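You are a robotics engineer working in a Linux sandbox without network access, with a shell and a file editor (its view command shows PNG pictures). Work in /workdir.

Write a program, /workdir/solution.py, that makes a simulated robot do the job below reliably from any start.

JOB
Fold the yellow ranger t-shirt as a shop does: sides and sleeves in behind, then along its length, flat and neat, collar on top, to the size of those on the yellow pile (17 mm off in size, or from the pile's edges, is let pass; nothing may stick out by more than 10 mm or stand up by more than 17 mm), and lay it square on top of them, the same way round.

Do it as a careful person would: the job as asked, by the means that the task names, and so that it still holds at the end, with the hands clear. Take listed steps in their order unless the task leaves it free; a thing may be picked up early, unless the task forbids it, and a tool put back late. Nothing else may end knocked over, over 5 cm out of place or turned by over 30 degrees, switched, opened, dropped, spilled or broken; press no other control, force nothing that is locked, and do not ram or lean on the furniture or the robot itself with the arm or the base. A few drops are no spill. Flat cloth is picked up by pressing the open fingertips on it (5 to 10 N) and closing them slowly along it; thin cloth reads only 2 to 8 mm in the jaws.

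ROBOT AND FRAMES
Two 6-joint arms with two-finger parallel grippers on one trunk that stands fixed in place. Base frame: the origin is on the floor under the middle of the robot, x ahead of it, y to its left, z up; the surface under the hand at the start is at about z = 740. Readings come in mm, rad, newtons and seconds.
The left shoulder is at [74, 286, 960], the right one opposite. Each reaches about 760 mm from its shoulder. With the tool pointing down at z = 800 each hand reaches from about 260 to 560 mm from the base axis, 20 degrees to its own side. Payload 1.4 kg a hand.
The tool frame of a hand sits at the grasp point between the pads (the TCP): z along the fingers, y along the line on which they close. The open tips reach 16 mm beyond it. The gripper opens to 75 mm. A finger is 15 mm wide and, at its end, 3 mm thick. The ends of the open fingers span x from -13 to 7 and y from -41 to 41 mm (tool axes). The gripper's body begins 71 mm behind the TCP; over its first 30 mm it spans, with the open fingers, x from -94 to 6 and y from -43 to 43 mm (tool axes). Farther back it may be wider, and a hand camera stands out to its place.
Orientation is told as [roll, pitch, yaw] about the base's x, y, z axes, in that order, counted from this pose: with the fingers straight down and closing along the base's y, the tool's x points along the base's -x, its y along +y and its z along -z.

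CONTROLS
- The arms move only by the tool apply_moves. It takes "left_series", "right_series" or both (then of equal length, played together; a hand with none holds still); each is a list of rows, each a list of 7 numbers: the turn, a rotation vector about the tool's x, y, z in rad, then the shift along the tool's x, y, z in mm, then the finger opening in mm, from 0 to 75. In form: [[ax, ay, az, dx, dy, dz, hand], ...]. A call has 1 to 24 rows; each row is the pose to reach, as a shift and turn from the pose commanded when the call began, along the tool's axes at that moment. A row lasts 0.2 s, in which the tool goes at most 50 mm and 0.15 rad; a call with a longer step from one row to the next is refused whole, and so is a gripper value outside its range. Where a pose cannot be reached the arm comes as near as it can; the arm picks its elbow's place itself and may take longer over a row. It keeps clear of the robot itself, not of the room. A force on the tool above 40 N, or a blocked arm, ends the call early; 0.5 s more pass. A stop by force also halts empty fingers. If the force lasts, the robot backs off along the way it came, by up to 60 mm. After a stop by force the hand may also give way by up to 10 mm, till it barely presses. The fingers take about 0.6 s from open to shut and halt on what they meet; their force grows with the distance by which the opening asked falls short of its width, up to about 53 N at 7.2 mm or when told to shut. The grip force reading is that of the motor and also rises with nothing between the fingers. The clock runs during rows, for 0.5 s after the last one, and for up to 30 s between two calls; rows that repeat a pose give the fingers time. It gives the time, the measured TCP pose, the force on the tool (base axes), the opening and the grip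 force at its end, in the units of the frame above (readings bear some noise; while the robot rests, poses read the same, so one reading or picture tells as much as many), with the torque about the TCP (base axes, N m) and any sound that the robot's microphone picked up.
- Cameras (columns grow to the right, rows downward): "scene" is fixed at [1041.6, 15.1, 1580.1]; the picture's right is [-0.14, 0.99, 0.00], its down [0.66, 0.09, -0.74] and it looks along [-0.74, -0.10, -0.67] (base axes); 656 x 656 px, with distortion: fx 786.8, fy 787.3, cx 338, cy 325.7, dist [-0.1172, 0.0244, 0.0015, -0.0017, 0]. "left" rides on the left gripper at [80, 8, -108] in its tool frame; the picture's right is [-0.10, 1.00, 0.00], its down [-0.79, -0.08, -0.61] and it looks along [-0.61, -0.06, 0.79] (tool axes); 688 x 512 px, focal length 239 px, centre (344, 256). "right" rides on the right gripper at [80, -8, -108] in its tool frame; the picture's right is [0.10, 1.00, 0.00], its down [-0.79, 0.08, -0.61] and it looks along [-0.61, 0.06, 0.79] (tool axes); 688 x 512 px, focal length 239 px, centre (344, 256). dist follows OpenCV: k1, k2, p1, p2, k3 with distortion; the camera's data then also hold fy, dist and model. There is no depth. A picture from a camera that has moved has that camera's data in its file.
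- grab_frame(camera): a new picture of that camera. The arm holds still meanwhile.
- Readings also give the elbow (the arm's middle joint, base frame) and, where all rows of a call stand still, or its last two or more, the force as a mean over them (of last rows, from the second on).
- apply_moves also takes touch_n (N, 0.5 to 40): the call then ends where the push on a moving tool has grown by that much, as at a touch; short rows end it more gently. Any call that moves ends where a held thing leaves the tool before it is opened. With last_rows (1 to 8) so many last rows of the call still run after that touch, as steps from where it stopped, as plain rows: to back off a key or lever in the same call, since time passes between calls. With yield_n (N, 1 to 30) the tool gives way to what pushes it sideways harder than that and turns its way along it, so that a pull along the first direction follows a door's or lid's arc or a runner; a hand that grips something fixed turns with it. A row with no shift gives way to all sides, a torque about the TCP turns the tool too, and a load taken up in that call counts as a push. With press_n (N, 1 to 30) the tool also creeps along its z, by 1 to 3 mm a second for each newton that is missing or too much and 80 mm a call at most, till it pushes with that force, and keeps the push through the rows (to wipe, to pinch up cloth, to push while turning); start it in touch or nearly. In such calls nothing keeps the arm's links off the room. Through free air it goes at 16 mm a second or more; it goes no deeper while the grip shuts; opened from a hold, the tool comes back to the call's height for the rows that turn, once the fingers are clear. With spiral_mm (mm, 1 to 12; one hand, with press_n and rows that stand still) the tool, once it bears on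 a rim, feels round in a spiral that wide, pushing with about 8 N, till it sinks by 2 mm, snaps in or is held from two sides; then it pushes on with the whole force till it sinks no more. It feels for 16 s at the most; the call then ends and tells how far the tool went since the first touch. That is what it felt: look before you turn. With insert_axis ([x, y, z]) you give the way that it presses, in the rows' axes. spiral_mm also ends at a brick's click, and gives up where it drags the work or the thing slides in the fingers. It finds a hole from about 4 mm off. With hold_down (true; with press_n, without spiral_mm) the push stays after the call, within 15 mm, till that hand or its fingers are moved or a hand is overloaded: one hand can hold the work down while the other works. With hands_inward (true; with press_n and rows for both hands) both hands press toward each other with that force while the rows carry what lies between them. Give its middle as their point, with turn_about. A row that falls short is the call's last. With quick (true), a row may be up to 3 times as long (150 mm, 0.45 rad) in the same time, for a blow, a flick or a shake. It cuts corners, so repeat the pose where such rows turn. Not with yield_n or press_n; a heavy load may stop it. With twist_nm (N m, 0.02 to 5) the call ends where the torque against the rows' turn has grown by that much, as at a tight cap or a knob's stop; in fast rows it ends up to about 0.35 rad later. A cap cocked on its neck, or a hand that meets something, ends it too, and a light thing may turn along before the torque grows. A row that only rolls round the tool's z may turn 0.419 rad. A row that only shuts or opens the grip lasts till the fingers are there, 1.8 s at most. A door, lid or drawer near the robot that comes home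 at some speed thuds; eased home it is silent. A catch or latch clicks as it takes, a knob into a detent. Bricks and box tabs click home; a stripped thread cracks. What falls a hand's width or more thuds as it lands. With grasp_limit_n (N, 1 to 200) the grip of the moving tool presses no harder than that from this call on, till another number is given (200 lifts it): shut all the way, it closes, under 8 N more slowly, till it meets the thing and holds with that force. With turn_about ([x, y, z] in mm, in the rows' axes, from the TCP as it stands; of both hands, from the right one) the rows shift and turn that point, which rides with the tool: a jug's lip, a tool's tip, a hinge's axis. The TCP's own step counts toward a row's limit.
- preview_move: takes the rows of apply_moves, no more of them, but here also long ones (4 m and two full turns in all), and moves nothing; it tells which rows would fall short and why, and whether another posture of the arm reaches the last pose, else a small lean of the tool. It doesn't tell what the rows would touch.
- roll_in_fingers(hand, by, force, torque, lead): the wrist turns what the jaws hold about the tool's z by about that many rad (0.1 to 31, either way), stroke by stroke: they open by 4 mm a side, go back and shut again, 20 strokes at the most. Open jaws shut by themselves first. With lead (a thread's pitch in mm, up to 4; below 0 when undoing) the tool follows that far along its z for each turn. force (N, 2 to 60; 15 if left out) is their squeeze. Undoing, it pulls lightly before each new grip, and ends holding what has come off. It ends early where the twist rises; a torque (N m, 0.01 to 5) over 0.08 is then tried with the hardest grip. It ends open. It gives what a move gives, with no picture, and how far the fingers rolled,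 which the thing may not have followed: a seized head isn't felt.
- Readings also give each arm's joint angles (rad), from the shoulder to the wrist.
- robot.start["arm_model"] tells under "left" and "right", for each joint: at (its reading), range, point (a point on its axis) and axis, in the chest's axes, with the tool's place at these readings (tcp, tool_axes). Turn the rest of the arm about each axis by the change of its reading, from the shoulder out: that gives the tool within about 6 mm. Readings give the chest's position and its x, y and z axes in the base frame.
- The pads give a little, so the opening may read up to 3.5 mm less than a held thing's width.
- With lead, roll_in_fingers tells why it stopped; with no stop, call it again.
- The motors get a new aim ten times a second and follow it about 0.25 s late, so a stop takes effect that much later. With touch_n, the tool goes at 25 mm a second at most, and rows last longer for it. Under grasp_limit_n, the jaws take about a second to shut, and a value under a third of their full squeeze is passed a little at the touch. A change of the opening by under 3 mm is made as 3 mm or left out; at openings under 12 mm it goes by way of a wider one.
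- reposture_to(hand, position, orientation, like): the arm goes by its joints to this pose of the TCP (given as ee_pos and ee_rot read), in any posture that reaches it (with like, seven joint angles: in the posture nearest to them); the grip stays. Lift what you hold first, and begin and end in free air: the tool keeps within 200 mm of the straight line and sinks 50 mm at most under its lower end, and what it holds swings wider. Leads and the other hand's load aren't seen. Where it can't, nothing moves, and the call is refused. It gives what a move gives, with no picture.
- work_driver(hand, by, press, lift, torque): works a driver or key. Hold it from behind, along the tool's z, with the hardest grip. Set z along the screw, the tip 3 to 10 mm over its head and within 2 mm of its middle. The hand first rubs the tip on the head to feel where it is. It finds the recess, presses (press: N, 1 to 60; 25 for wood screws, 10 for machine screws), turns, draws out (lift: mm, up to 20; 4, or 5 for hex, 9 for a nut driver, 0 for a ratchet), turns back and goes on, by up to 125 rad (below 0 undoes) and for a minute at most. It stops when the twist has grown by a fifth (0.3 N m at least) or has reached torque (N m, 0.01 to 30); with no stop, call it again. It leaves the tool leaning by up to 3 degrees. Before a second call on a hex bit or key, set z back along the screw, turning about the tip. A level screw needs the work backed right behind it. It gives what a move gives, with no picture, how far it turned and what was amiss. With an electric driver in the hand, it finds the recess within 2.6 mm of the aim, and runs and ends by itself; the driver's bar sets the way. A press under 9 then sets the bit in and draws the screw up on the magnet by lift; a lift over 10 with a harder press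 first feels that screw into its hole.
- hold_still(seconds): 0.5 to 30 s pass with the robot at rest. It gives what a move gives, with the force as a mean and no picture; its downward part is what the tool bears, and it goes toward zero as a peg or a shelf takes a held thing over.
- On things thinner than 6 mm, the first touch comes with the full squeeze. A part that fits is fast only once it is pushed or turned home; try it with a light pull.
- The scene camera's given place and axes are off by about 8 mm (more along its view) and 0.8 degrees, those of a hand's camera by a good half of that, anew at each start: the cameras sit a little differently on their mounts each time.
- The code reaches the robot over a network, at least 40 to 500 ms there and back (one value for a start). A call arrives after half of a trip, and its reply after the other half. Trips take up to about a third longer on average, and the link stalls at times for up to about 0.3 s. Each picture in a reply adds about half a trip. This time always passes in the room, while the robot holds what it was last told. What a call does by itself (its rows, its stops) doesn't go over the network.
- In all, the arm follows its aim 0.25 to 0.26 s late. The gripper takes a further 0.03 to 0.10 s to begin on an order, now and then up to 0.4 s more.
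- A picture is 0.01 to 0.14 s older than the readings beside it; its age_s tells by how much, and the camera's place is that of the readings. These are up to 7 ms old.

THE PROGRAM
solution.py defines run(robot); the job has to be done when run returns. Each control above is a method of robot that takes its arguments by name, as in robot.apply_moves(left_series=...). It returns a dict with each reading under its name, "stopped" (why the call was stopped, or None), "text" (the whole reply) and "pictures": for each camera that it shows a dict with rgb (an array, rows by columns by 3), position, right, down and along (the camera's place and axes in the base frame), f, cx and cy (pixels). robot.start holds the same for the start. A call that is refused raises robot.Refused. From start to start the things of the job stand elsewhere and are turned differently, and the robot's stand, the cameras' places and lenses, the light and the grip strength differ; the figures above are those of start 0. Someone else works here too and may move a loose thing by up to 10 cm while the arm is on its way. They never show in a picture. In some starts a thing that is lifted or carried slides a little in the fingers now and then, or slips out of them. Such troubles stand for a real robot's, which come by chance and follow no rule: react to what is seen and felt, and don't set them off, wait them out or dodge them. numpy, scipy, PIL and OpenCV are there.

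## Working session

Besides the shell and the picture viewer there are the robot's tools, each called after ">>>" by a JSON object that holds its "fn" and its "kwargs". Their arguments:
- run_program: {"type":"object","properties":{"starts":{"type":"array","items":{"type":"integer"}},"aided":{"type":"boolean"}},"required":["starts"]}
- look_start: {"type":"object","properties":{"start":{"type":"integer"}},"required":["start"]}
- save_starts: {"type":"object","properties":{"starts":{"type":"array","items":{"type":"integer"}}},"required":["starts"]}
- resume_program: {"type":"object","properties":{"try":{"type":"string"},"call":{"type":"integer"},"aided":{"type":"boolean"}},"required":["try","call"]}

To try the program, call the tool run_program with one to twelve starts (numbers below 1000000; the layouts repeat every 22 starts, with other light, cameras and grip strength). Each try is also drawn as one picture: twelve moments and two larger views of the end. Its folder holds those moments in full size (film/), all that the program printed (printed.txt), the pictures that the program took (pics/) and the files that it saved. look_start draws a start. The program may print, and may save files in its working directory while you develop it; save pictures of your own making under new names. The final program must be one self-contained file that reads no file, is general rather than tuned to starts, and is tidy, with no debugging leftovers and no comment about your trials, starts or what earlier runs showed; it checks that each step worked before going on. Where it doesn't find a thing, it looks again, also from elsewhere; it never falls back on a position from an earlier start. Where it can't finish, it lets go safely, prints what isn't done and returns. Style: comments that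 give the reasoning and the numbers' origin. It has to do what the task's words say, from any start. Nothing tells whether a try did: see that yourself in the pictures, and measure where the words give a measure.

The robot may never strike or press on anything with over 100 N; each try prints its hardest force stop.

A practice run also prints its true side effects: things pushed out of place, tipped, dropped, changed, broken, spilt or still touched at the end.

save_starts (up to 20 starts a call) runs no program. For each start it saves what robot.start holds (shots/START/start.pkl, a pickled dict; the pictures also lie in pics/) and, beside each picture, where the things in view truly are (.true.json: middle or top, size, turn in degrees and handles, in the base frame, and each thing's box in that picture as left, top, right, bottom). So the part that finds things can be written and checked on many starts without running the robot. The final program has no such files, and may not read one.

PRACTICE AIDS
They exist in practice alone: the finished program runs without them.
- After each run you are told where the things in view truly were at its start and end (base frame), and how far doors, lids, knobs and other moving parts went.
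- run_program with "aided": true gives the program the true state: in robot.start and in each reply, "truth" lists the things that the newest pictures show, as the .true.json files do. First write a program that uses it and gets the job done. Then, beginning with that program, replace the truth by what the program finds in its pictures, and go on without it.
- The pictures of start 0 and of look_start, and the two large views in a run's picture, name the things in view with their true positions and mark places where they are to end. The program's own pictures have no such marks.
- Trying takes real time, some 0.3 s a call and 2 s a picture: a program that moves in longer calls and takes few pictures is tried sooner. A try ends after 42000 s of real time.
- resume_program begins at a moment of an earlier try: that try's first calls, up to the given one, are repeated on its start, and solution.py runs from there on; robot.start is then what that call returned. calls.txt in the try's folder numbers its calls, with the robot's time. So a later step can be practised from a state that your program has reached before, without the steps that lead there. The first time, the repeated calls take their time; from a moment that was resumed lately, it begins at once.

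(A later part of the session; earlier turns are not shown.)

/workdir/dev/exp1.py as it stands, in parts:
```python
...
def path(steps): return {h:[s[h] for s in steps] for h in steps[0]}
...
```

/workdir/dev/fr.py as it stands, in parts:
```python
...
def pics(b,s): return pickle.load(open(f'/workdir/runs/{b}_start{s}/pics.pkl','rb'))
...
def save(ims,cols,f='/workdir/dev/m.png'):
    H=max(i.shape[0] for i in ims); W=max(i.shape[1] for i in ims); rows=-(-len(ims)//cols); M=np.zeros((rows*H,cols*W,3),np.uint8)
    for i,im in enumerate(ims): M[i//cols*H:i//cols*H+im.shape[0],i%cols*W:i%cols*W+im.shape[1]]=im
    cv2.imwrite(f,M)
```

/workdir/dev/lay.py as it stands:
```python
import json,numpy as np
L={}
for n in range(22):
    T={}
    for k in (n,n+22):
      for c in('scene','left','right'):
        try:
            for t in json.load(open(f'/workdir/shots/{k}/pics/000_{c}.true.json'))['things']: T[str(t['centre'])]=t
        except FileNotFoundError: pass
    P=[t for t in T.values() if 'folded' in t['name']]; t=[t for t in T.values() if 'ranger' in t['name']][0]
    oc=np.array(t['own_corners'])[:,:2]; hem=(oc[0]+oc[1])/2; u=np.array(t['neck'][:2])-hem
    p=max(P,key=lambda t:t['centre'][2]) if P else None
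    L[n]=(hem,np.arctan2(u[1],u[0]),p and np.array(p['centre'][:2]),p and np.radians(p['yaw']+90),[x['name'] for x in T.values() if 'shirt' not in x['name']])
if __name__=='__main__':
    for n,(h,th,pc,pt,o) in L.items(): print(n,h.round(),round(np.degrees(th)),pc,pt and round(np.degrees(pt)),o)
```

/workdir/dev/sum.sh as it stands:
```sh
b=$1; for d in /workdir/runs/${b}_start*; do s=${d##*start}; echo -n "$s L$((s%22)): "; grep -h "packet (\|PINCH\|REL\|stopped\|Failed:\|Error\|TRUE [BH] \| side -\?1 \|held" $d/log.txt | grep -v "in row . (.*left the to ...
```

>>> {"fn": "run_program", "kwargs": {"starts": [5610,5625,5653,5651,5622,5655,5657,5641,5668,5615,5652,5661], "aided": true}}

```text
start 5610: the program ran to its end; ended at 222 s after 162 calls; force stops 0; side effects: none; picture: runs/044_start5610/film.png
truly, at the start (base frame, mm): yellow ranger t-shirt middle [431.0, -84.0, 742.0], its own corners (two of the hem, then the upper outer ends) [[186.0, 62.0, 742.0], [214.0, -270.0, 742.0], [567.0, -326.0, 743.0], [524.0, 176.0, 743.0]], the middle of its top edge [633.0, -68.0, 742.0], 100% lying open; folded yellow t-shirt middle [354.0, -588.0, 792.0], turned -120.0 degrees; folded yellow t-shirt middle [360.0, -590.0, 771.0], turned -119.0 degrees; folded yellow t-shirt middle [357.0, -583.0, 750.0], turned -122.0 degrees
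truly, at the end (base frame, mm): yellow ranger t-shirt middle [345.0, -578.0, 813.0], its own corners (two of the hem, then the upper outer ends) [[424.0, -590.0, 807.0], [390.0, -641.0, 812.0], [390.0, -597.0, 807.0], [351.0, -627.0, 819.0]], the middle of its top edge [446.0, -641.0, 804.0], 31% lying open; folded yellow t-shirt middle [356.0, -588.0, 792.0], turned -123.0 degrees; folded yellow t-shirt middle [362.0, -588.0, 771.0], turned -122.0 degrees; folded yellow t-shirt middle [358.0, -580.0, 750.0], turned -121.0 degrees
The shirt lies folded on the pile.

start 5625: the program ran to its end; ended at 256 s after 184 calls; force stops 1, the hardest at 40 N; side effects: none; picture: runs/044_start5625/film.png
truly, at the start (base frame, mm): yellow ranger t-shirt middle [418.0, -136.0, 742.0], its own corners (two of the hem, then the upper outer ends) [[179.0, 20.0, 742.0], [194.0, -313.0, 742.0], [544.0, -383.0, 743.0], [521.0, 121.0, 743.0]], the middle of its top edge [621.0, -127.0, 742.0], 100% lying open; folded yellow t-shirt middle [389.0, -618.0, 792.0], turned -71.0 degrees; folded yellow t-shirt middle [400.0, -617.0, 771.0], turned -70.0 degrees; folded yellow t-shirt middle [393.0, -612.0, 750.0], turned -72.0 degrees
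truly, at the end (base frame, mm): yellow ranger t-shirt middle [391.0, -622.0, 812.0], its own corners (two of the hem, then the upper outer ends) [[441.0, -551.0, 813.0], [466.0, -631.0, 811.0], [443.0, -592.0, 808.0], [459.0, -643.0, 817.0]], the middle of its top edge [496.0, -565.0, 804.0], 31% lying open; folded yellow t-shirt middle [415.0, -607.0, 771.0], turned -71.0 degrees; folded yellow t-shirt middle [408.0, -603.0, 750.0], turned -71.0 degrees
The shirt lies folded on the pile.

start 5653: the program ran to its end; ended at 214 s after 149 calls; force stops 0; side effects: none; picture: runs/044_start5653/film.png
truly, at the start (base frame, mm): yellow ranger t-shirt middle [414.0, 74.0, 742.0], its own corners (two of the hem, then the upper outer ends) [[174.0, 228.0, 742.0], [192.0, -104.0, 742.0], [542.0, -172.0, 743.0], [515.0, 332.0, 743.0]], the middle of its top edge [617.0, 85.0, 742.0], 100% lying open; folded yellow t-shirt middle [362.0, -335.0, 792.0], turned -99.0 degrees; folded yellow t-shirt middle [371.0, -344.0, 771.0], turned -98.0 degrees; folded yellow t-shirt middle [366.0, -339.0, 750.0], turned -100.0 degrees
truly, at the end (base frame, mm): yellow ranger t-shirt middle [355.0, -332.0, 814.0], its own corners (two of the hem, then the upper outer ends) [[436.0, -308.0, 811.0], [433.0, -377.0, 809.0], [391.0, -367.0, 807.0], [375.0, -272.0, 815.0]], the middle of its top edge [468.0, -353.0, 804.0], 29% lying open; folded yellow t-shirt middle [363.0, -334.0, 792.0], turned -98.0 degrees; folded yellow t-shirt middle [372.0, -344.0, 771.0], turned -97.0 degrees; folded yellow t-shirt middle [366.0, -340.0, 750.0], turned -100.0 degrees
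The shirt lies folded on the pile.

start 5651: the program ran to its end; ended at 284 s after 197 calls; force stops 0; side effects: none; picture: runs/044_start5651/film.png
truly, at the start (base frame, mm): yellow ranger t-shirt middle [541.0, -52.0, 742.0], its own corners (two of the hem, then the upper outer ends) [[324.0, 134.0, 742.0], [296.0, -198.0, 742.0], [634.0, -313.0, 743.0], [676.0, 190.0, 743.0]], the middle of its top edge [743.0, -69.0, 742.0], 100% lying open; folded yellow t-shirt middle [500.0, -491.0, 792.0], turned -122.0 degrees; folded yellow t-shirt middle [505.0, -494.0, 771.0], turned -121.0 degrees; folded yellow t-shirt middle [503.0, -487.0, 750.0], turned -123.0 degrees
truly, at the end (base frame, mm): yellow ranger t-shirt middle [507.0, -493.0, 814.0], its own corners (two of the hem, then the upper outer ends) [[587.0, -492.0, 816.0], [554.0, -561.0, 809.0], [563.0, -482.0, 819.0], [538.0, -494.0, 807.0]], the middle of its top edge [605.0, -549.0, 789.0], 30% lying open; folded yellow t-shirt middle [502.0, -485.0, 792.0], turned -122.0 degrees; folded yellow t-shirt middle [508.0, -487.0, 771.0], turned -122.0 degrees; folded yellow t-shirt middle [504.0, -482.0, 750.0], turned -122.0 degrees
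The shirt lies folded on the pile.

start 5622: the program ran to its end; ended at 244 s after 163 calls; force stops 0; side effects: none; picture: runs/044_start5622/film.png
truly, at the start (base frame, mm): yellow ranger t-shirt middle [429.0, 111.0, 742.0], its own corners (two of the hem, then the upper outer ends) [[207.0, 289.0, 742.0], [189.0, -43.0, 742.0], [530.0, -147.0, 743.0], [557.0, 356.0, 743.0]], the middle of its top edge [632.0, 100.0, 742.0], 100% lying open; folded yellow t-shirt middle [442.0, -366.0, 792.0], turned -95.0 degrees; folded yellow t-shirt middle [452.0, -372.0, 771.0], turned -94.0 degrees; folded yellow t-shirt middle [446.0, -368.0, 750.0], turned -96.0 degrees
truly, at the end (base frame, mm): yellow ranger t-shirt middle [430.0, -368.0, 813.0], its own corners (two of the hem, then the upper outer ends) [[509.0, -323.0, 812.0], [505.0, -403.0, 809.0], [479.0, -325.0, 819.0], [478.0, -389.0, 807.0]], the middle of its top edge [542.0, -384.0, 804.0], 30% lying open; folded yellow t-shirt middle [448.0, -373.0, 750.0], turned -96.0 degrees
The shirt lies folded on the pile.

start 5655: the program ran to its end; ended at 159 s after 102 calls; force stops 0; side effects: none; picture: runs/044_start5655/film.png
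truly, at the start (base frame, mm): yellow ranger t-shirt middle [494.0, -44.0, 742.0], its own corners (two of the hem, then the upper outer ends) [[234.0, 72.0, 742.0], [301.0, -254.0, 742.0], [657.0, -268.0, 743.0], [555.0, 226.0, 743.0]], the middle of its top edge [693.0, -3.0, 742.0], 100% lying open; folded yellow t-shirt middle [363.0, -487.0, 792.0], turned -61.0 degrees; folded yellow t-shirt middle [372.0, -488.0, 771.0], turned -60.0 degrees; folded yellow t-shirt middle [365.0, -487.0, 750.0], turned -62.0 degrees
truly, at the end (base frame, mm): yellow ranger t-shirt middle [446.0, 49.0, 746.0], its own corners (two of the hem, then the upper outer ends) [[487.0, -197.0, 745.0], [286.0, -105.0, 742.0], [274.0, 197.0, 742.0], [464.0, 131.0, 770.0]], the middle of its top edge [533.0, 223.0, 742.0], 79% lying open; folded yellow t-shirt middle [363.0, -487.0, 792.0], turned -61.0 degrees; folded yellow t-shirt middle [372.0, -488.0, 771.0], turned -60.0 degrees; folded yellow t-shirt middle [365.0, -487.0, 750.0], turned -62.0 degrees
Not done: folding the first side in, folding the second side in, turning the shirt round, folding it along its length, getting at the pile, laying the shirt on the pile, leaving it flat and square. Reason: the shirt did not come to lie flat on its face.

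start 5657: the program ran to its end; ended at 286 s after 192 calls; force stops 0; side effects: none; picture: runs/044_start5657/film.png
truly, at the start (base frame, mm): yellow ranger t-shirt middle [441.0, 60.0, 742.0], its own corners (two of the hem, then the upper outer ends) [[234.0, 256.0, 742.0], [189.0, -74.0, 742.0], [520.0, -204.0, 741.0], [587.0, 295.0, 743.0]], the middle of its top edge [642.0, 33.0, 742.0], 100% lying open; folded yellow t-shirt middle [442.0, -307.0, 793.0], turned -72.0 degrees; folded yellow t-shirt middle [453.0, -305.0, 772.0], turned -71.0 degrees; folded yellow t-shirt middle [446.0, -300.0, 751.0], turned -74.0 degrees
truly, at the end (base frame, mm): yellow ranger t-shirt middle [434.0, -303.0, 813.0], its own corners (two of the hem, then the upper outer ends) [[503.0, -262.0, 812.0], [521.0, -324.0, 809.0], [492.0, -329.0, 807.0], [414.0, -215.0, 772.0]], the middle of its top edge [541.0, -263.0, 804.0], 30% lying open; folded yellow t-shirt middle [448.0, -308.0, 792.0], turned -74.0 degrees; folded yellow t-shirt middle [459.0, -304.0, 771.0], turned -73.0 degrees; folded yellow t-shirt middle [454.0, -304.0, 750.0], turned -75.0 degrees
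The shirt lies folded on the pile.

start 5641: the program ran to its end; ended at 228 s after 162 calls; force stops 0; side effects: none; picture: runs/044_start5641/film.png
truly, at the start (base frame, mm): yellow ranger t-shirt middle [489.0, -21.0, 742.0], its own corners (two of the hem, then the upper outer ends) [[314.0, 205.0, 742.0], [220.0, -115.0, 742.0], [527.0, -295.0, 743.0], [671.0, 188.0, 743.0]], the middle of its top edge [683.0, -79.0, 742.0], 100% lying open
truly, at the end (base frame, mm): yellow ranger t-shirt middle [499.0, -486.0, 814.0], its own corners (two of the hem, then the upper outer ends) [[582.0, -484.0, 812.0], [565.0, -550.0, 808.0], [538.0, -464.0, 822.0], [549.0, -406.0, 796.0]], the middle of its top edge [602.0, -532.0, 804.0], 29% lying open; folded yellow t-shirt middle [508.0, -495.0, 792.0], turned -114.0 degrees; folded yellow t-shirt middle [514.0, -496.0, 771.0], turned -114.0 degrees; folded yellow t-shirt middle [509.0, -493.0, 750.0], turned -114.0 degrees
The shirt lies folded on the pile.

start 5668: the program ran to its end; ended at 250 s after 176 calls; force stops 0; side effects: none; picture: runs/044_start5668/film.png
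truly, at the start (base frame, mm): yellow ranger t-shirt middle [537.0, 94.0, 742.0], its own corners (two of the hem, then the upper outer ends) [[278.0, 213.0, 742.0], [342.0, -114.0, 742.0], [698.0, -132.0, 743.0], [601.0, 364.0, 743.0]], the middle of its top edge [736.0, 133.0, 742.0], 100% lying open; folded yellow t-shirt middle [400.0, -286.0, 792.0], turned -84.0 degrees; folded yellow t-shirt middle [412.0, -282.0, 771.0], turned -83.0 degrees; folded yellow t-shirt middle [406.0, -279.0, 750.0], turned -86.0 degrees
truly, at the end (base frame, mm): yellow ranger t-shirt middle [385.0, -290.0, 814.0], its own corners (two of the hem, then the upper outer ends) [[463.0, -231.0, 807.0], [456.0, -312.0, 812.0], [420.0, -281.0, 807.0], [431.0, -323.0, 818.0]], the middle of its top edge [496.0, -265.0, 804.0], 29% lying open; folded yellow t-shirt middle [400.0, -285.0, 792.0], turned -84.0 degrees; folded yellow t-shirt middle [412.0, -281.0, 771.0], turned -83.0 degrees; folded yellow t-shirt middle [406.0, -279.0, 750.0], turned -86.0 degrees
The shirt lies folded on the pile.

start 5615: the program ran to its end; ended at 253 s after 169 calls; force stops 0; side effects: none; picture: runs/044_start5615/film.png
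truly, at the start (base frame, mm): yellow ranger t-shirt middle [450.0, -26.0, 742.0], its own corners (two of the hem, then the upper outer ends) [[257.0, 183.0, 742.0], [190.0, -143.0, 742.0], [512.0, -297.0, 743.0], [613.0, 198.0, 743.0]], the middle of its top edge [649.0, -67.0, 742.0], 100% lying open; folded yellow t-shirt middle [331.0, -508.0, 792.0], turned -75.0 degrees; folded yellow t-shirt middle [342.0, -505.0, 771.0], turned -74.0 degrees; folded yellow t-shirt middle [335.0, -499.0, 750.0], turned -77.0 degrees
truly, at the end (base frame, mm): yellow ranger t-shirt middle [339.0, -511.0, 814.0], its own corners (two of the hem, then the upper outer ends) [[407.0, -445.0, 812.0], [433.0, -525.0, 809.0], [359.0, -467.0, 825.0], [323.0, -451.0, 811.0]], the middle of its top edge [448.0, -476.0, 804.0], 29% lying open; folded yellow t-shirt middle [359.0, -498.0, 771.0], turned -75.0 degrees; folded yellow t-shirt middle [352.0, -497.0, 750.0], turned -76.0 degrees
The shirt lies folded on the pile.

start 5652: the program ran to its end; ended at 227 s after 163 calls; force stops 0; side effects: none; picture: runs/044_start5652/film.png
truly, at the start (base frame, mm): yellow ranger t-shirt middle [492.0, -115.0, 742.0], its own corners (two of the hem, then the upper outer ends) [[210.0, -67.0, 742.0], [356.0, -366.0, 742.0], [705.0, -292.0, 743.0], [485.0, 162.0, 743.0]], the middle of its top edge [674.0, -27.0, 742.0], 100% lying open; folded yellow t-shirt middle [494.0, -552.0, 792.0], turned -103.0 degrees; folded yellow t-shirt middle [503.0, -563.0, 771.0], turned -102.0 degrees; folded yellow t-shirt middle [498.0, -554.0, 750.0], turned -105.0 degrees
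truly, at the end (base frame, mm): yellow ranger t-shirt middle [476.0, -543.0, 813.0], its own corners (two of the hem, then the upper outer ends) [[565.0, -529.0, 809.0], [549.0, -623.0, 814.0], [422.0, -588.0, 811.0], [519.0, -595.0, 810.0]], the middle of its top edge [589.0, -591.0, 804.0], 30% lying open; folded yellow t-shirt middle [490.0, -547.0, 792.0], turned -104.0 degrees; folded yellow t-shirt middle [499.0, -554.0, 771.0], turned -103.0 degrees; folded yellow t-shirt middle [494.0, -549.0, 750.0], turned -103.0 degrees
The shirt lies folded on the pile.

start 5661: the program ran to its end; ended at 280 s after 190 calls; force stops 0; side effects: none; picture: runs/044_start5661/film.png
truly, at the start (base frame, mm): yellow ranger t-shirt middle [519.0, -52.0, 742.0], its own corners (two of the hem, then the upper outer ends) [[252.0, 50.0, 742.0], [338.0, -272.0, 742.0], [694.0, -266.0, 743.0], [565.0, 222.0, 743.0]], the middle of its top edge [715.0, 0.0, 742.0], 100% lying open; folded yellow t-shirt middle [412.0, -484.0, 792.0], turned -102.0 degrees; folded yellow t-shirt middle [421.0, -495.0, 771.0], turned -101.0 degrees; folded yellow t-shirt middle [416.0, -487.0, 750.0], turned -103.0 degrees
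truly, at the end (base frame, mm): yellow ranger t-shirt middle [395.0, -483.0, 814.0], its own corners (two of the hem, then the upper outer ends) [[499.0, -452.0, 807.0], [464.0, -539.0, 812.0], [379.0, -563.0, 811.0], [399.0, -507.0, 807.0]], the middle of its top edge [509.0, -507.0, 804.0], 30% lying open; folded yellow t-shirt middle [421.0, -494.0, 771.0], turned -102.0 degrees; folded yellow t-shirt middle [415.0, -489.0, 750.0], turned -104.0 degrees
The shirt lies folded on the pile.
```

```bash
cd /workdir; bash dev/sum.sh 044 | cut -c1-420; grep -h "OUT\|THERE" runs/044_*/log.txt | sed -E 's/^ *[0-9.]+ w *[0-9]+ //' | cut -c1-130; cat dev/e.py dev/te.py dev/hm.py
```

```text
5610 L0: s1;r3.1;l3.9;held 3.1 3.9;r2.5;l2.8;B768;l3.7;r4.1;stopped the arm can't ;pk -95];H785;r6.6;l6.5;held 6.4 6.5; REL nose [-4 -6] neck [215 6] turn 3.4 size 210 194 top 836.0;
5615 L5: s-1;l3.6;r4.0;held 3.5 4.0;l2.5;r3.0;B764;l3.6;r3.4;pk -99];H780;r6.3;l6.7;held 6.6 6.2; REL nose [1 -0] neck [213 5] turn 3.2 size 202 189 top 837.0;
5622 L12: s-1;l3.5;r3.8;held 3.5 3.8;l2.9;r3.0;B767;l2.2;r3.5;pk -96];H780;r6.7;l8.3;held 8.2 6.6; REL nose [-4 -1] neck [210 -7] turn 0.3 size 204 191 top 839.0;
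5625 L15: s1;r4.2;l4.2;held 3.8 4.2;r3.4;l3.2;B771;l6.0;r0.0;r2.8;pk -98];H780;r6.4;l7.0;held 7.0 6.2; REL nose [-5 2] neck [210 23] turn 2.0 size 209 196 top 832.0;stopped the force on t;
5641 L9: s-1;l2.8;r3.8;held 2.8 3.8;l2.8;r2.1;B764;l2.8;r3.8;pk -96];H781;r7.3;l7.3;held 7.3 7.0; REL nose [6 -5] neck [209 6] turn 6.2 size 201 192 top 840.0;
5651 L19: s-1;l4.8;r4.2;held 4.2 4.0;l3.8;r2.2;r3.5;held 3.8 3.2;l2.8;r2.5;B768;l3.2;r4.2;pk -100];H777;r8.5;l7.5;held 7.5 8.5; REL nose [21 -11] neck [230 1] turn 3.2 size 204 196 top 835.0;
5652 L20: s1;r3.8;l3.9;held 3.6 3.6;r2.7;l2.9;B776;l3.4;r2.9;pk -100];H780;stopped the arm was bl;r5.6;l6.2;held 6.2 5.5; REL nose [-2 10] neck [215 -19] turn -0.1 size 218 173 top 840.0;
5653 L21: s-1;l3.8;r4.0;held 3.5 4.0;l2.5;r2.8;B766;l3.5;r4.0;pk -94];H783;r6.8;l7.2;held 7.0 6.5; REL nose [9 -0] neck [217 -4] turn -1.0 size 202 189 top 841.0;
5655 L1: s1;r3.5;l4.2;held 3.5 3.8;r2.4;l3.5;held 2.4 3.5;r3.1;l3.1;held 3.1 2.8;<run_path>.Failed: the shirt did not come to lie flat on its face;
5657 L3: s-1;l3.5;r3.8;held 3.5 3.8;l3.8;r4.1;held 3.8 4.1;l2.6;r2.6;B765;l3.8;r3.2;pk -101];H778;r6.7;l7.5;held 7.2 6.4; REL nose [4 3] neck [211 20] turn 3.2 size 197 196 top 836.0;
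5661 L7: s1;r3.5;l4.3;held 3.5 4.2;r3.8;l3.7;held 3.8 3.7;r2.9;l2.7;B764;l4.6;r1.8;pk -104];H784;r6.2;l6.2;held 6.1 6.1; REL nose [-3 3] neck [210 2] turn -0.8 size 208 191 top 836.0;
5668 L14: s1;r3.7;l4.2;held 3.6 4.1;r3.9;l4.1;held 3.9 4.1;r2.1;l2.2;B764;l3.1;r3.2;pk -95];H773;r6.8;l7.9;held 7.8 6.5; REL nose [0 -5] neck [208 10] turn 3.2 size 205 183 top 835.0;
THERE 950 0.6326315789473684
after S (472,-204 80.8) seen 0.5005720823798627 first [84. 88.] tip [335. 255.] OUT 9
THERE 744 0.9986559139784946
after S (453,226 -77.4) seen 0.5360411899313501 first [94. 83.] tip [330. 254.] OUT 12
THERE 770 1.0
after S (445,237 -76.5) seen 0.4622425629290618 first [95. 76.] tip [333. 254.] OUT 13
THERE 877 0.9931584948688712
after S (460,-196 77.2) seen 0.4702517162471396 first [84. 86.] tip [339. 253.] OUT 16
THERE 818 0.9951100244498777
after S (458,227 -79.5) seen 0.5417620137299771 first [95. 82.] tip [333. 254.] OUT 9
THERE 833 0.9915966386554622
after S (448,234 -78.5) seen 0.37299771167048057 first [101.  88.] tip [310. 243.] OUT 33
after S (445,207 -79.1) seen 0.562929061784897 first [102.  91.] tip [336. 255.] OUT 8
THERE 871 0.9357060849598163
after S (459,-217 78.3) seen 0.5240274599542334 first [83. 87.] tip [335. 251.] OUT 12
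THERE 828 0.967391304347826
after S (451,267 -76.6) seen 0.49084668192219677 first [94. 83.] tip [335. 256.] OUT 8
THERE 781 1.0
after S (460,-208 78.9) seen 0.5108695652173914 first [92. 93.] tip [335. 253.] OUT 10
after S (445,-202 77.3) seen 0.29462242562929064 first [95. 88.] tip [333. 255.] OUT 68
after S (437,-194 76.0) seen 0.30720823798627 first [106.  93.] tip [334. 255.] OUT 52
THERE 777 1.0
after S (458,311 -78.0) seen 0.5331807780320366 first [92. 82.] tip [331. 254.] OUT 11
after S (456,303 -78.6) seen 0.545766590389016 first [98. 88.] tip [335. 255.] OUT 9
THERE 772 0.9987046632124352
after S (462,-208 78.1) seen 0.5017162471395881 first [93. 86.] tip [339. 254.] OUT 10
after S (446,-207 77.9) seen 0.517162471395881 first [95. 92.] tip [336. 252.] OUT 11
THERE 796 0.9761306532663316
after S (449,-115 76.4) seen 0.522883295194508 first [91. 85.] tip [331. 253.] OUT 11
after S (443,-113 76.5) seen 0.5543478260869565 first [97. 91.] tip [335. 255.] OUT 8
import sys,glob,re; sys.path.insert(0,'/workdir/dev')
from fr import *
# e.py cols res name batch[:start] ... : last view of that name in the frame of the pile's true final pose
cols,res,name=int(sys.argv[1]),float(sys.argv[2]),sys.argv[3]; ims=[]; R=[]
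for a in sys.argv[4:]: R+=[a.split(':')] if ':' in a else [(a,d.split('start')[1]) for d in sorted(glob.glob(f'/workdir/runs/{a}_start*'))]
for b,s in R:
    P=pics(b,s); T=open(f'/workdir/runs/{b}_start{s}/log.txt').read()
    for nm in name.split(','):
        try: p=get(P,nm)
        except IndexError: continue
        if nm=='H': x,y,t=map(float,re.findall(r'packet \((-?\d+),(-?\d+) (\S+)\)',T)[-1]); th=np.radians(t); o=np.array([x,y])+110*np.array([np.cos(th),np.sin(th)]); z=755
        else: x,y,t=map(float,re.findall(r"TRUE "+nm+r" .*pile \('\[(-?\d+),(-?\d+),\d+\]', (\S+)\)",T)[-1]); o,th,z=(x,y),np.radians(t),816
        im=inframe(p,o,th,z,(-145,145),(-125,125),res,1000)
        cv2.rectangle(im,(int((125-94.5)/res),int((145-114.5)/res)),(int((125+94.5)/res),int((145+114.5)/res)),(255,0,0),1)
        cv2.putText(im,f'{b} {s} {nm}',(3,12),0,0.45,(0,0,255),1); ims.append(im)
save(ims,cols)
import sys,glob,re; sys.path.insert(0,'/workdir/dev')
from fr import *
def quad(c,th):
    c=np.array(c)[:,:2]; u=np.array([np.cos(th),np.sin(th)]); v=np.array([-u[1],u[0]]); q=np.c_[c@u,c@v]; m=q.mean(0)
    return [q[np.argmax((q-m)@s)] for s in((-1,1),(-1,-1),(1,1),(1,-1))],u,v
def ang(c,th):
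    (rl,rr,fl,fr),u,v=quad(c,th); f=lambda d:np.degrees(np.arctan2(d[1],d[0]))
    return np.round([f(fl-rl),f(fr-rr),f(rl-rr)-90,f(fl-fr)-90]).astype(int)
for b in sys.argv[1:]:
  for d in sorted(glob.glob(f'/workdir/runs/{b}_start*')):
    s=d.split('start')[1]; T=open(d+'/log.txt').read()
    if 'TRUE pat' not in T: continue
    P=pics(b,s); one=get(P,'pat'); pk,pl=one['packet'],one['pile']
    tr=lambda p:[t for t in p['truth'] if 'ranger' in t['name']][0]
    top=[t for t in one['truth'] if 'folded' in t['name'] and t['centre'][2]>785]
    if not top: continue
    top=top[0]; th=np.radians(top['yaw']+90); u=np.array([np.cos(th),np.sin(th)]); R=np.array([u,[-u[1],u[0]]])
    q,_,_=quad(np.array(tr(one)['corners'])[:,:2]-top['centre'][:2],th)
    qh,_,_=quad(np.array(tr(get(P,'H'))['corners'])[:,:2]-pk['origin'],pk['angle'])
    print(s,'s'+re.search(r' side (-?1)',T)[1],'H ang',ang(tr(get(P,'H'))['corners'],pk['angle']),'Hc',np.round(np.mean(qh,0)-[pk['length']/2,0]).astype(int),'pile vis-true',(R@(pl['middle']-top['centre'][:2])).round().astype(int),round(np.degrees(pl['angle']-th),1),'end ang',ang(tr(one)['corners'],th),'c',str(np.round(q).astype(int).tolist()).replace(' ',''))
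import sys; sys.path.insert(0,'/workdir/dev')
from fr import *
from lay import L
from scipy import ndimage
def ortho(p,o,th,z,ar,br,res):
    a,b=np.meshgrid(np.arange(ar[1],ar[0],-res),np.arange(br[1],br[0],-res),indexing='ij'); u=np.array([np.cos(th),np.sin(th)])
    c,R=cam(p); Q=(np.stack([o[0]+a*u[0]-b*u[1],o[1]+a*u[1]+b*u[0],np.full_like(a,z)],-1)-c)@R; w=np.maximum(Q[...,2],1)
    return cv2.remap(np.ascontiguousarray(p['rgb'][...,::-1]),(Q[...,0]/w*p['f']+p['cx']).astype(np.float32),(Q[...,1]/w*p['f']+p['cy']).astype(np.float32),cv2.INTER_CUBIC)
def hp(im):
    g=np.log(im[...,1].astype(np.float32)+im[...,2]+8); return cv2.GaussianBlur(g,(0,0),0.8)-cv2.GaussianBlur(g,(0,0),5)
def height(p,q,o,th,z0,z1,ar=(-140,140),br=(-130,130),res=1.0,sig=5):
    zs=np.arange(z0,z1,1.5); G=lambda x:cv2.GaussianBlur(x,(0,0),sig)
    d=(cam(q)[0]-cam(p)[0])[:2]; n=np.array([-d[1],d[0]])/np.linalg.norm(d); best=None
    A=[hp(ortho(p,o,th,z,ar,br,res)) for z in zs]; mid=ortho(p,o,th,zs.mean(),ar,br,res); m=mid[...,0]<0.62*mid[...,1]
    for off in np.arange(-6,6.1,1.0):
        S=[]
        for z,a in zip(zs,A):
            b=hp(ortho(q,np.array(o)+off*n,th,z,ar,br,res)); S.append(G(a*b)/np.sqrt(G(a*a)*G(b*b)+1e-10))
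        S=np.array(S); sc=S.max(0)[m].mean()
        if best is None or sc>best[0]: best=(sc,S,off)
    S=ndimage.gaussian_filter(best[1],(0.7,2,2)); H=zs[S.argmax(0)]; return np.where(m&(S.max(0)>0.35),H,np.nan),mid,best[0],best[2]
def show(H,mid,base,label):
    c=cv2.applyColorMap(np.clip(np.nan_to_num((H-base)/45*255),0,255).astype(np.uint8),cv2.COLORMAP_JET); c[np.isnan(H)]=0
    for i in range(30,H.shape[0]-10,30):
        for j in range(35,H.shape[1]-10,32):
            w=H[i-4:i+5,j-4:j+5]
            if np.isfinite(w).mean()>.5: cv2.putText(c,'%d'%(np.nanmedian(w)-base),(j-8,i+4),0,0.38,(0,0,0),1)
    mid=mid.copy(); cv2.putText(mid,label,(3,12),0,0.45,(0,0,255),1); return np.hstack([mid,c])
if __name__=='__main__':
    ims=[]
    for a in sys.argv[1:]:
        b,s=a.split(':'); P=pics(b,s); l=L[int(s)%22]; o,th=(l[2],l[3]) if l[2] is not None else ((512,-476),0)
        H,mid,sc,off=height(get(P,'end'),get(P,'end2'),o,th,795,860); print(a,round(sc,2),off,np.nanpercentile(H-802,[10,50,90,99]),np.linalg.norm(cam(get(P,'end'))[0]-cam(get(P,'end2'))[0]).round())
        ims.append(show(H,mid,802,a))
    save(ims,2)
```

```bash
cd /workdir; python3 dev/e.py 4 0.7 pat 044; python3 dev/te.py 044
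```

```text
5610 s1 H ang [-5  2  0 -7] Hc [-10  -6] pile vis-true [ 3 -4] 1.9 end ang [3 1 6 3] c [[-125,91],[-106,-99],[91,103],[99,-94]]
5615 s-1 H ang [2 4 0 6] Hc [0 5] pile vis-true [-8 -7] 0.1 end ang [ 5  3 -1  7] c [[-110,93],[-112,-94],[79,109],[103,-82]]
5622 s-1 H ang [-3  3  0  4] Hc [-4  2] pile vis-true [-10  -6] -0.3 end ang [ 2  0 -1  2] c [[-113,93],[-117,-95],[85,99],[93,-95]]
5625 s1 H ang [-3  4  0  0] Hc [-5 -1] pile vis-true [-4 -4] 0.9 end ang [3 5 1 2] c [[-119,99],[-116,-96],[93,110],[99,-79]]
5641 s-1 H ang [0 4 5 5] Hc [3 1] pile vis-true [-8 -3] -0.6 end ang [5 6 4 6] c [[-118,92],[-103,-97],[86,110],[106,-77]]
5651 s-1 H ang [-4  1  1 -2] Hc [ 20 -10] pile vis-true [-9 -7] -0.3 end ang [2 4 3 3] c [[-96,88],[-85,-109],[111,96],[122,-96]]
5652 s1 H ang [-3  2 -1 -3] Hc [-1  3] pile vis-true [-12  -7] 0.3 end ang [-4 -4 -3 -7] c [[-108,104],[-117,-85],[101,88],[78,-99]]
5653 s-1 H ang [-3  2  0  5] Hc [ 2 -1] pile vis-true [-2 -5] 0.0 end ang [ 0 -2 -2  2] c [[-102,94],[-107,-93],[96,92],[104,-99]]
5657 s-1 H ang [ 0  0 -1  1] Hc [-3  1] pile vis-true [-6 -9] -0.6 end ang [5 3 2 4] c [[-111,99],[-104,-94],[83,117],[98,-85]]
5661 s1 H ang [-4  1 -3  1] Hc [0 3] pile vis-true [-10  -4] 1.1 end ang [-2  1 -2  0] c [[-113,101],[-118,-97],[93,93],[93,-92]]
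5668 s1 H ang [-3  4 -2  1] Hc [0 6] pile vis-true [-9 -7] -0.2 end ang [2 5 1 0] c [[-114,88],[-110,-102],[92,96],[93,-84]]
```

View /workdir/dev/m.png

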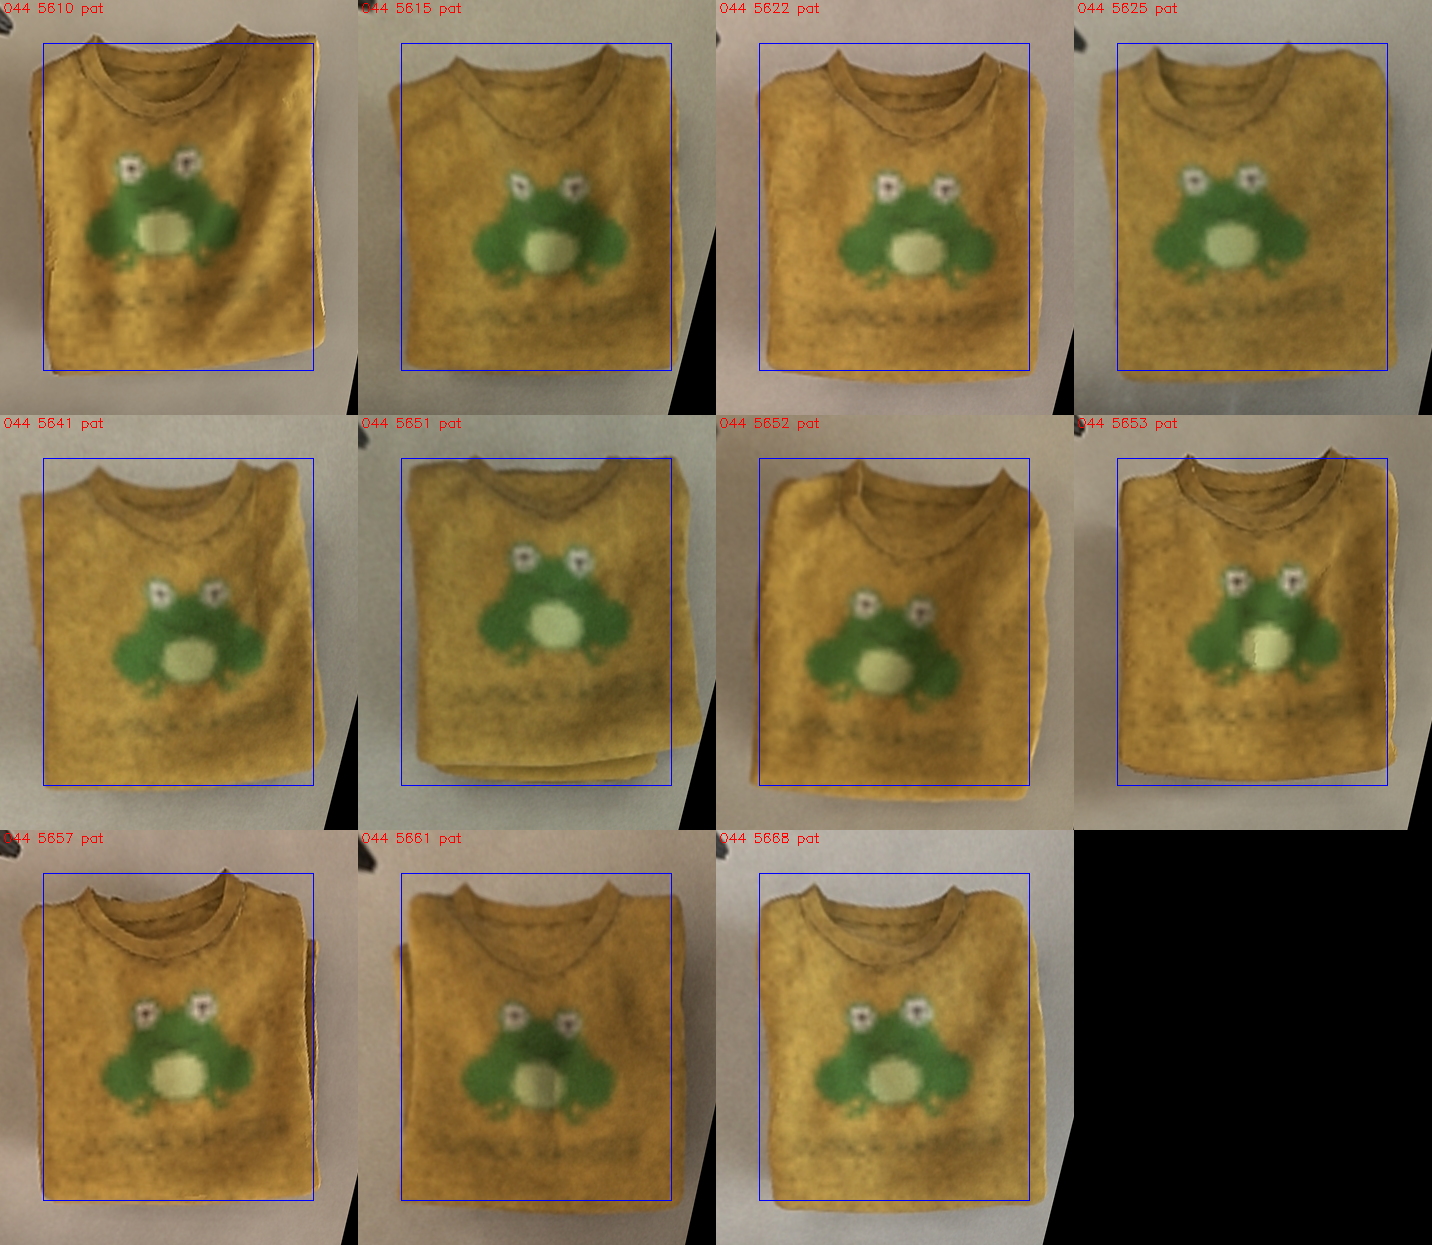

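```bash
cd /workdir; cat dev/sv.py dev/sc.py dev/fr.py; for s in 5657 5641; do grep -h "TRUE" runs/044_start$s/log.txt | sed -E 's/^ *[0-9.]+ w *[0-9]+ //; s/ cor .*//' ; grep -h "packet (\|each\|strip (" runs/044_start$s/log.txt; done
```

```text
import sys,glob,re; sys.path.insert(0,'/workdir/dev')
from fr import *
# sv.py names batch:start...: S, B views in the fitted shirt frame
H=np.array([(0, 0), (0, 166.4), (264, 167), (248, 204), (342, 264), (399, 166),(438, 66), (450, 55), (441, 39), (436, 14), (435, 0)],float)
ims=[]; R=[]; res=2.0
for a in sys.argv[3:]: R+=[a.split(':')] if ':' in a else [(a,d.split('start')[1]) for d in sorted(glob.glob(f'/workdir/runs/{a}_start*'))]
for b,s in R:
    P=pics(b,s); T=open(f'/workdir/runs/{b}_start{s}/log.txt').read(); sd=int(re.search(r' side (-?1)',T)[1])
    for nm in sys.argv[2].split(','):
        try: p=get(P,nm)
        except IndexError: continue
        if nm=='S':
            m=re.findall(r'after S \((\S+),(\S+) (\S+)\) seen (.{4})',T)[-1]; x,y,t=map(float,m[:3]); br=(-130,280) if sd>0 else (-280,130); lab=m[3]
        else: x,y,t=map(float,re.findall(r'strip \((\S+),(\S+) (\S+)\)',T)[nm=='R']); br=(-130,130); lab=''
        im=inframe(p,(x,y),np.radians(t),746,(-40,470),br,res,1000)
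        if nm=='S': cv2.polylines(im,[np.c_[(br[1]-sd*H[:,1])/res,(470-H[:,0])/res].astype(np.int32)],False,(255,0,0),1)
        if sd<0: im=im[:,::-1].copy()
        cv2.putText(im,f'{s} {lab} {sd}' if nm=='S' else nm,(3,12),0,0.45,(0,0,255),1); ims.append(im)
n=len(sys.argv[2].split(','))
out=[]; 
if n>1:
    i=0
    while i<len(ims):
        j=i+1
        while j<len(ims) and ims[j].shape[1]<200 and j-i<n: j+=1
        out.append(np.hstack(ims[i:j])); i=j
else: out=ims
save(out,int(sys.argv[1]))
import sys,re; sys.path.insert(0,'/workdir/dev')
from fr import *
# sc.py cols names batch:start ... : scene crops round the truth of the shirt
cols=int(sys.argv[1]); ims=[]
import glob
R_=[]
for a in sys.argv[3:]: R_+=[a.split(':')] if ':' in a else [(a,d.split('start')[1]) for d in sorted(glob.glob(f'/workdir/runs/{a}_start*'))]
for b,s in R_:
    P=pics(b,s)
    for nm in sys.argv[2].split(','):
        try: p=get(P,nm,'scene')
        except IndexError: continue
        t=[t for t in p['truth'] if 'ranger' in t['name']]
        c,R=cam(p); q=(np.array(t[0]['centre'])-c)@R if t else np.array([0,0,1]); x,y=(q[:2]/q[2]*p['f']+[p['cx'],p['cy']]).astype(int)
        x,y=np.clip([x,y],20,636)
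        im=cv2.copyMakeBorder(p['rgb'][...,::-1],200,200,200,200,0)[y+200-110:y+200+110,x+200-110:x+200+110]
        im=cv2.resize(im,None,fx=1.4,fy=1.4,interpolation=cv2.INTER_CUBIC); im=np.clip(im*1.5,0,255).astype(np.uint8); cv2.putText(im,f'{b} {s} {nm}',(3,12),0,0.45,(0,0,255),1); ims.append(im)
save(ims,cols)
import sys,pickle,numpy as np,cv2
sys.path.insert(0,'/workdir/dev')
def cam(p):
    u,_,vt=np.linalg.svd(np.array([p['right'],p['down'],p['along']]).T); return np.array(p['position']),u@vt
def inframe(p,o,th,z,ar,br,res=1.0,step=50):
    a,b=np.meshgrid(np.arange(ar[1],ar[0],-res),np.arange(br[1],br[0],-res),indexing='ij'); u=np.array([np.cos(th),np.sin(th)])
    c,R=cam(p); Q=(np.stack([o[0]+a*u[0]-b*u[1],o[1]+a*u[1]+b*u[0],np.full_like(a,z)],-1)-c)@R; w=np.maximum(Q[...,2],1)
    im=cv2.remap(np.ascontiguousarray(p['rgb'][...,::-1]),(Q[...,0]/w*p['f']+p['cx']).astype(np.float32),(Q[...,1]/w*p['f']+p['cy']).astype(np.float32),cv2.INTER_CUBIC)
    for ga in range(-100,600,step):
        for gb in range(-300,301,step): cv2.drawMarker(im,(int((br[1]-gb)/res),int((ar[1]-ga)/res)),(255,0,0) if ga%100 else (0,0,255),cv2.MARKER_CROSS,5,1)
    return im
def pics(b,s): return pickle.load(open(f'/workdir/runs/{b}_start{s}/pics.pkl','rb'))
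def get(P,n,c='right',i=-1): return [p for name,cc,p in P if name==n and cc==c][i]
def save(ims,cols,f='/workdir/dev/m.png'):
    H=max(i.shape[0] for i in ims); W=max(i.shape[1] for i in ims); rows=-(-len(ims)//cols); M=np.zeros((rows*H,cols*W,3),np.uint8)
    for i,im in enumerate(ims): M[i//cols*H:i//cols*H+im.shape[0],i%cols*W:i%cols*W+im.shape[1]]=im
    cv2.imwrite(f,M)
TRUE hangS top 1130.0 c [194,24,997] own [[180,245,870],[129,227,1075],[194,-78,962],[241,-75,780]] neck [245,-153,1020] hd 13.2 sides [41,405,66,424]
TRUE S top 761.0 c [464,74,744] own [[295,272,742],[480,303,753],[452,-45,747],[282,-75,742]] neck [539,-112,742] hd 3.1 sides [316,428,261,346]
TRUE hangS top 1130.0 c [200,20,1006] own [[177,241,865],[136,213,1072],[199,-92,985],[229,-98,795]] neck [262,-142,1039] hd 14.2 sides [22,405,62,414]
TRUE S top 763.0 c [462,67,745] own [[290,266,742],[482,294,754],[455,-55,748],[275,-85,744]] neck [534,-118,742] hd 4.9 sides [341,407,258,351]
TRUE B top 765.0 c [485,75,747] own [[414,280,758],[474,297,754],[450,-52,747],[547,-18,759]] neck [528,-117,742] hd 10.9 sides [181,411,182,415]
TRUE R top 765.0 c [446,78,747] own [[660,116,757],[664,51,759],[325,131,746],[339,30,757]] neck [249,64,744] hd 2.3 sides [414,182,415,181]
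TRUE halfH top 896.0 c [403,75,783] own [[503,100,757],[506,33,759],[475,12,788],[421,195,760]] neck [409,70,885] hd 0.0 sides [198,184,199,187]
TRUE H top 778.0 c [435,79,753] own [[506,94,749],[507,40,747],[484,37,745],[434,201,741]] neck [546,76,742] hd 1.5 sides [207,186,199,185]
TRUE hang top 1027.0 c [342,-276,942] own [[385,-239,977],[407,-300,979],[385,-305,964],[326,-182,939]] neck [418,-238,999] hd 19.4 sides [137,186,98,192]
TRUE one top 836.0 c [413,-255,814] own [[478,-210,813],[501,-270,809],[473,-278,807],[389,-168,774]] neck [515,-207,804] hd 23.2 sides [202,199,192,193]
TRUE pat top 832.0 c [412,-255,813] own [[478,-209,812],[501,-270,809],[473,-278,807],[387,-169,772]] neck [515,-207,804] hd 23.5 sides [202,201,194,192]
141.9 w2647 strip (451,305 -79.7) 431 x 188 [(98, -92), (93, -96), (98, -92)]
159.5 w2962 strip (679,89 -177.6) 430 x 189 [(95, -87), (93, -95), (95, -92)]
180.0 w3517 fold_in_half/release | l 527,175,767 e 4,-3,6 F -13,0,1 g 30.2 | r 536,-7,775 e 6,8,14 F -8,-2,2 g 30.2  ["right hand out of reach, approached as far as the arm can: row 2 (row 2: the arm can't take that pose from thi"]
192.0 w3579 each [(338,68 3.0) 213 x 197, (337,79 -1.7) 210 x 208]
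192.0 w3579 packet (338,73 1.3) 211 x 203 [(95, -101), (117, -103), (99, -101)]
TRUE hangS top 1132.0 c [203,-57,992] own [[187,167,867],[150,136,1059],[177,-159,961],[267,-154,776]] neck [241,-247,1019] hd 11.4 sides [23,429,46,429]
TRUE S top 761.0 c [460,-11,744] own [[296,191,742],[483,217,747],[440,-125,749],[274,-160,741]] neck [532,-198,742] hd 3.2 sides [333,403,257,350]
TRUE B top 764.0 c [480,-2,747] own [[416,204,750],[472,222,747],[432,-120,746],[534,-96,759]] neck [523,-196,742] hd 9.2 sides [177,413,181,411]
TRUE R top 763.0 c [443,42,746] own [[659,66,750],[667,6,748],[334,112,746],[336,5,757]] neck [242,37,742] hd -1.9 sides [418,182,414,178]
TRUE halfH top 896.0 c [402,47,779] own [[507,69,750],[515,9,748],[409,86,817],[454,135,779]] neck [402,36,883] hd -1.8 sides [192,182,195,191]
TRUE H top 781.0 c [442,41,754] own [[512,68,749],[525,7,747],[473,81,768],[462,143,745]] neck [545,25,742] hd 2.5 sides [201,178,205,195]
TRUE hang top 1029.0 c [403,-251,941] own [[448,-210,985],[468,-281,978],[408,-217,960],[405,-159,967]] neck [482,-245,1001] hd 10.2 sides [109,180,106,192]
TRUE one top 840.0 c [482,-250,815] own [[554,-208,814],[571,-276,808],[505,-214,823],[489,-153,800]] neck [591,-241,804] hd 10.2 sides [199,186,203,196]
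TRUE pat top 835.0 c [482,-250,814] own [[554,-208,813],[571,-276,808],[506,-212,822],[486,-153,797]] neck [593,-241,804] hd 9.3 sides [209,187,204,190]
 90.9 w1591 strip (451,227 -81.0) 428 x 187 [(94, -94), (95, -97), (92, -93)]
106.9 w1874 strip (674,39 -181.4) 432 x 187 [(94, -91), (94, -95), (94, -92)]
136.0 w2379 each [(343,36 0.7) 206 x 201, (345,46 -1.9) 201 x 203]
136.0 w2379 packet (344,40 -0.7) 204 x 195 [(97, -97), (107, -99), (95, -96)]
```

```bash
cd /workdir; python3 - <<'E'
import sys; sys.path.insert(0,'dev')
from fr import *
ims=[]
for s in ('5657','5641'):
    P=pics('044',s); print([(n,c) for n,c,p in P])
    for nm,c in (('R','right'),('halfH','right'),('halfH','left'),('H','right'),('measure_packet','left')):
        L=[p for n,cc,p in P if n==nm and cc==c]
        if L: ims.append(cv2.resize(np.clip(L[-1]['rgb'][...,::-1]*1.3,0,255).astype(np.uint8),None,fx=0.7,fy=0.7))
save(ims,3)
E
```

```text
[('find_shirt', 'left'), ('find_shirt', 'right'), ('find_shirt', 'right'), ('find_shirt', 'right'), ('find_shirt', 'right'), ('find_shirt', 'left'), ('find_shirt', 'left'), ('find_shirt', 'left'), ('find_pile', 'right'), ('approach_shirt', 'left'), ('hangS', 'scene'), ('S', 'right'), ('lay_again', 'left'), ('lay_again', 'right'), ('hangS', 'scene'), ('S', 'right'), ('fold_second_side', 'left'), ('fold_second_side', 'right'), ('B', 'right'), ('R', 'right'), ('fold_in_half', 'left'), ('fold_in_half', 'right'), ('fold_in_half', 'left'), ('halfH', 'right'), ('measure', 'left'), ('H', 'right'), ('find_pile', 'right'), ('find_pile', 'right'), ('grip_side', 'right'), ('grip_side', 'left'), ('hang', 'scene'), ('one', 'right'), ('one2', 'right'), ('pat', 'right'), ('pat2', 'right'), ('find_pile', 'right'), ('find_pile', 'right')]
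[('find_shirt', 'left'), ('find_shirt', 'right'), ('find_shirt', 'right'), ('find_shirt', 'right'), ('find_shirt', 'right'), ('find_shirt', 'left'), ('find_shirt', 'left'), ('find_shirt', 'left'), ('find_pile', 'right'), ('approach_shirt', 'left'), ('hangS', 'scene'), ('S', 'right'), ('fold_second_side', 'left'), ('fold_second_side', 'right'), ('B', 'right'), ('R', 'right'), ('fold_in_half', 'left'), ('fold_in_half', 'right'), ('fold_in_half', 'left'), ('halfH', 'right'), ('measure', 'left'), ('H', 'right'), ('find_pile', 'right'), ('find_pile', 'right'), ('grip_side', 'right'), ('grip_side', 'left'), ('hang', 'scene'), ('one', 'right'), ('one2', 'right'), ('pat', 'right'), ('pat2', 'right'), ('find_pile', 'right'), ('find_pile', 'right')]
```

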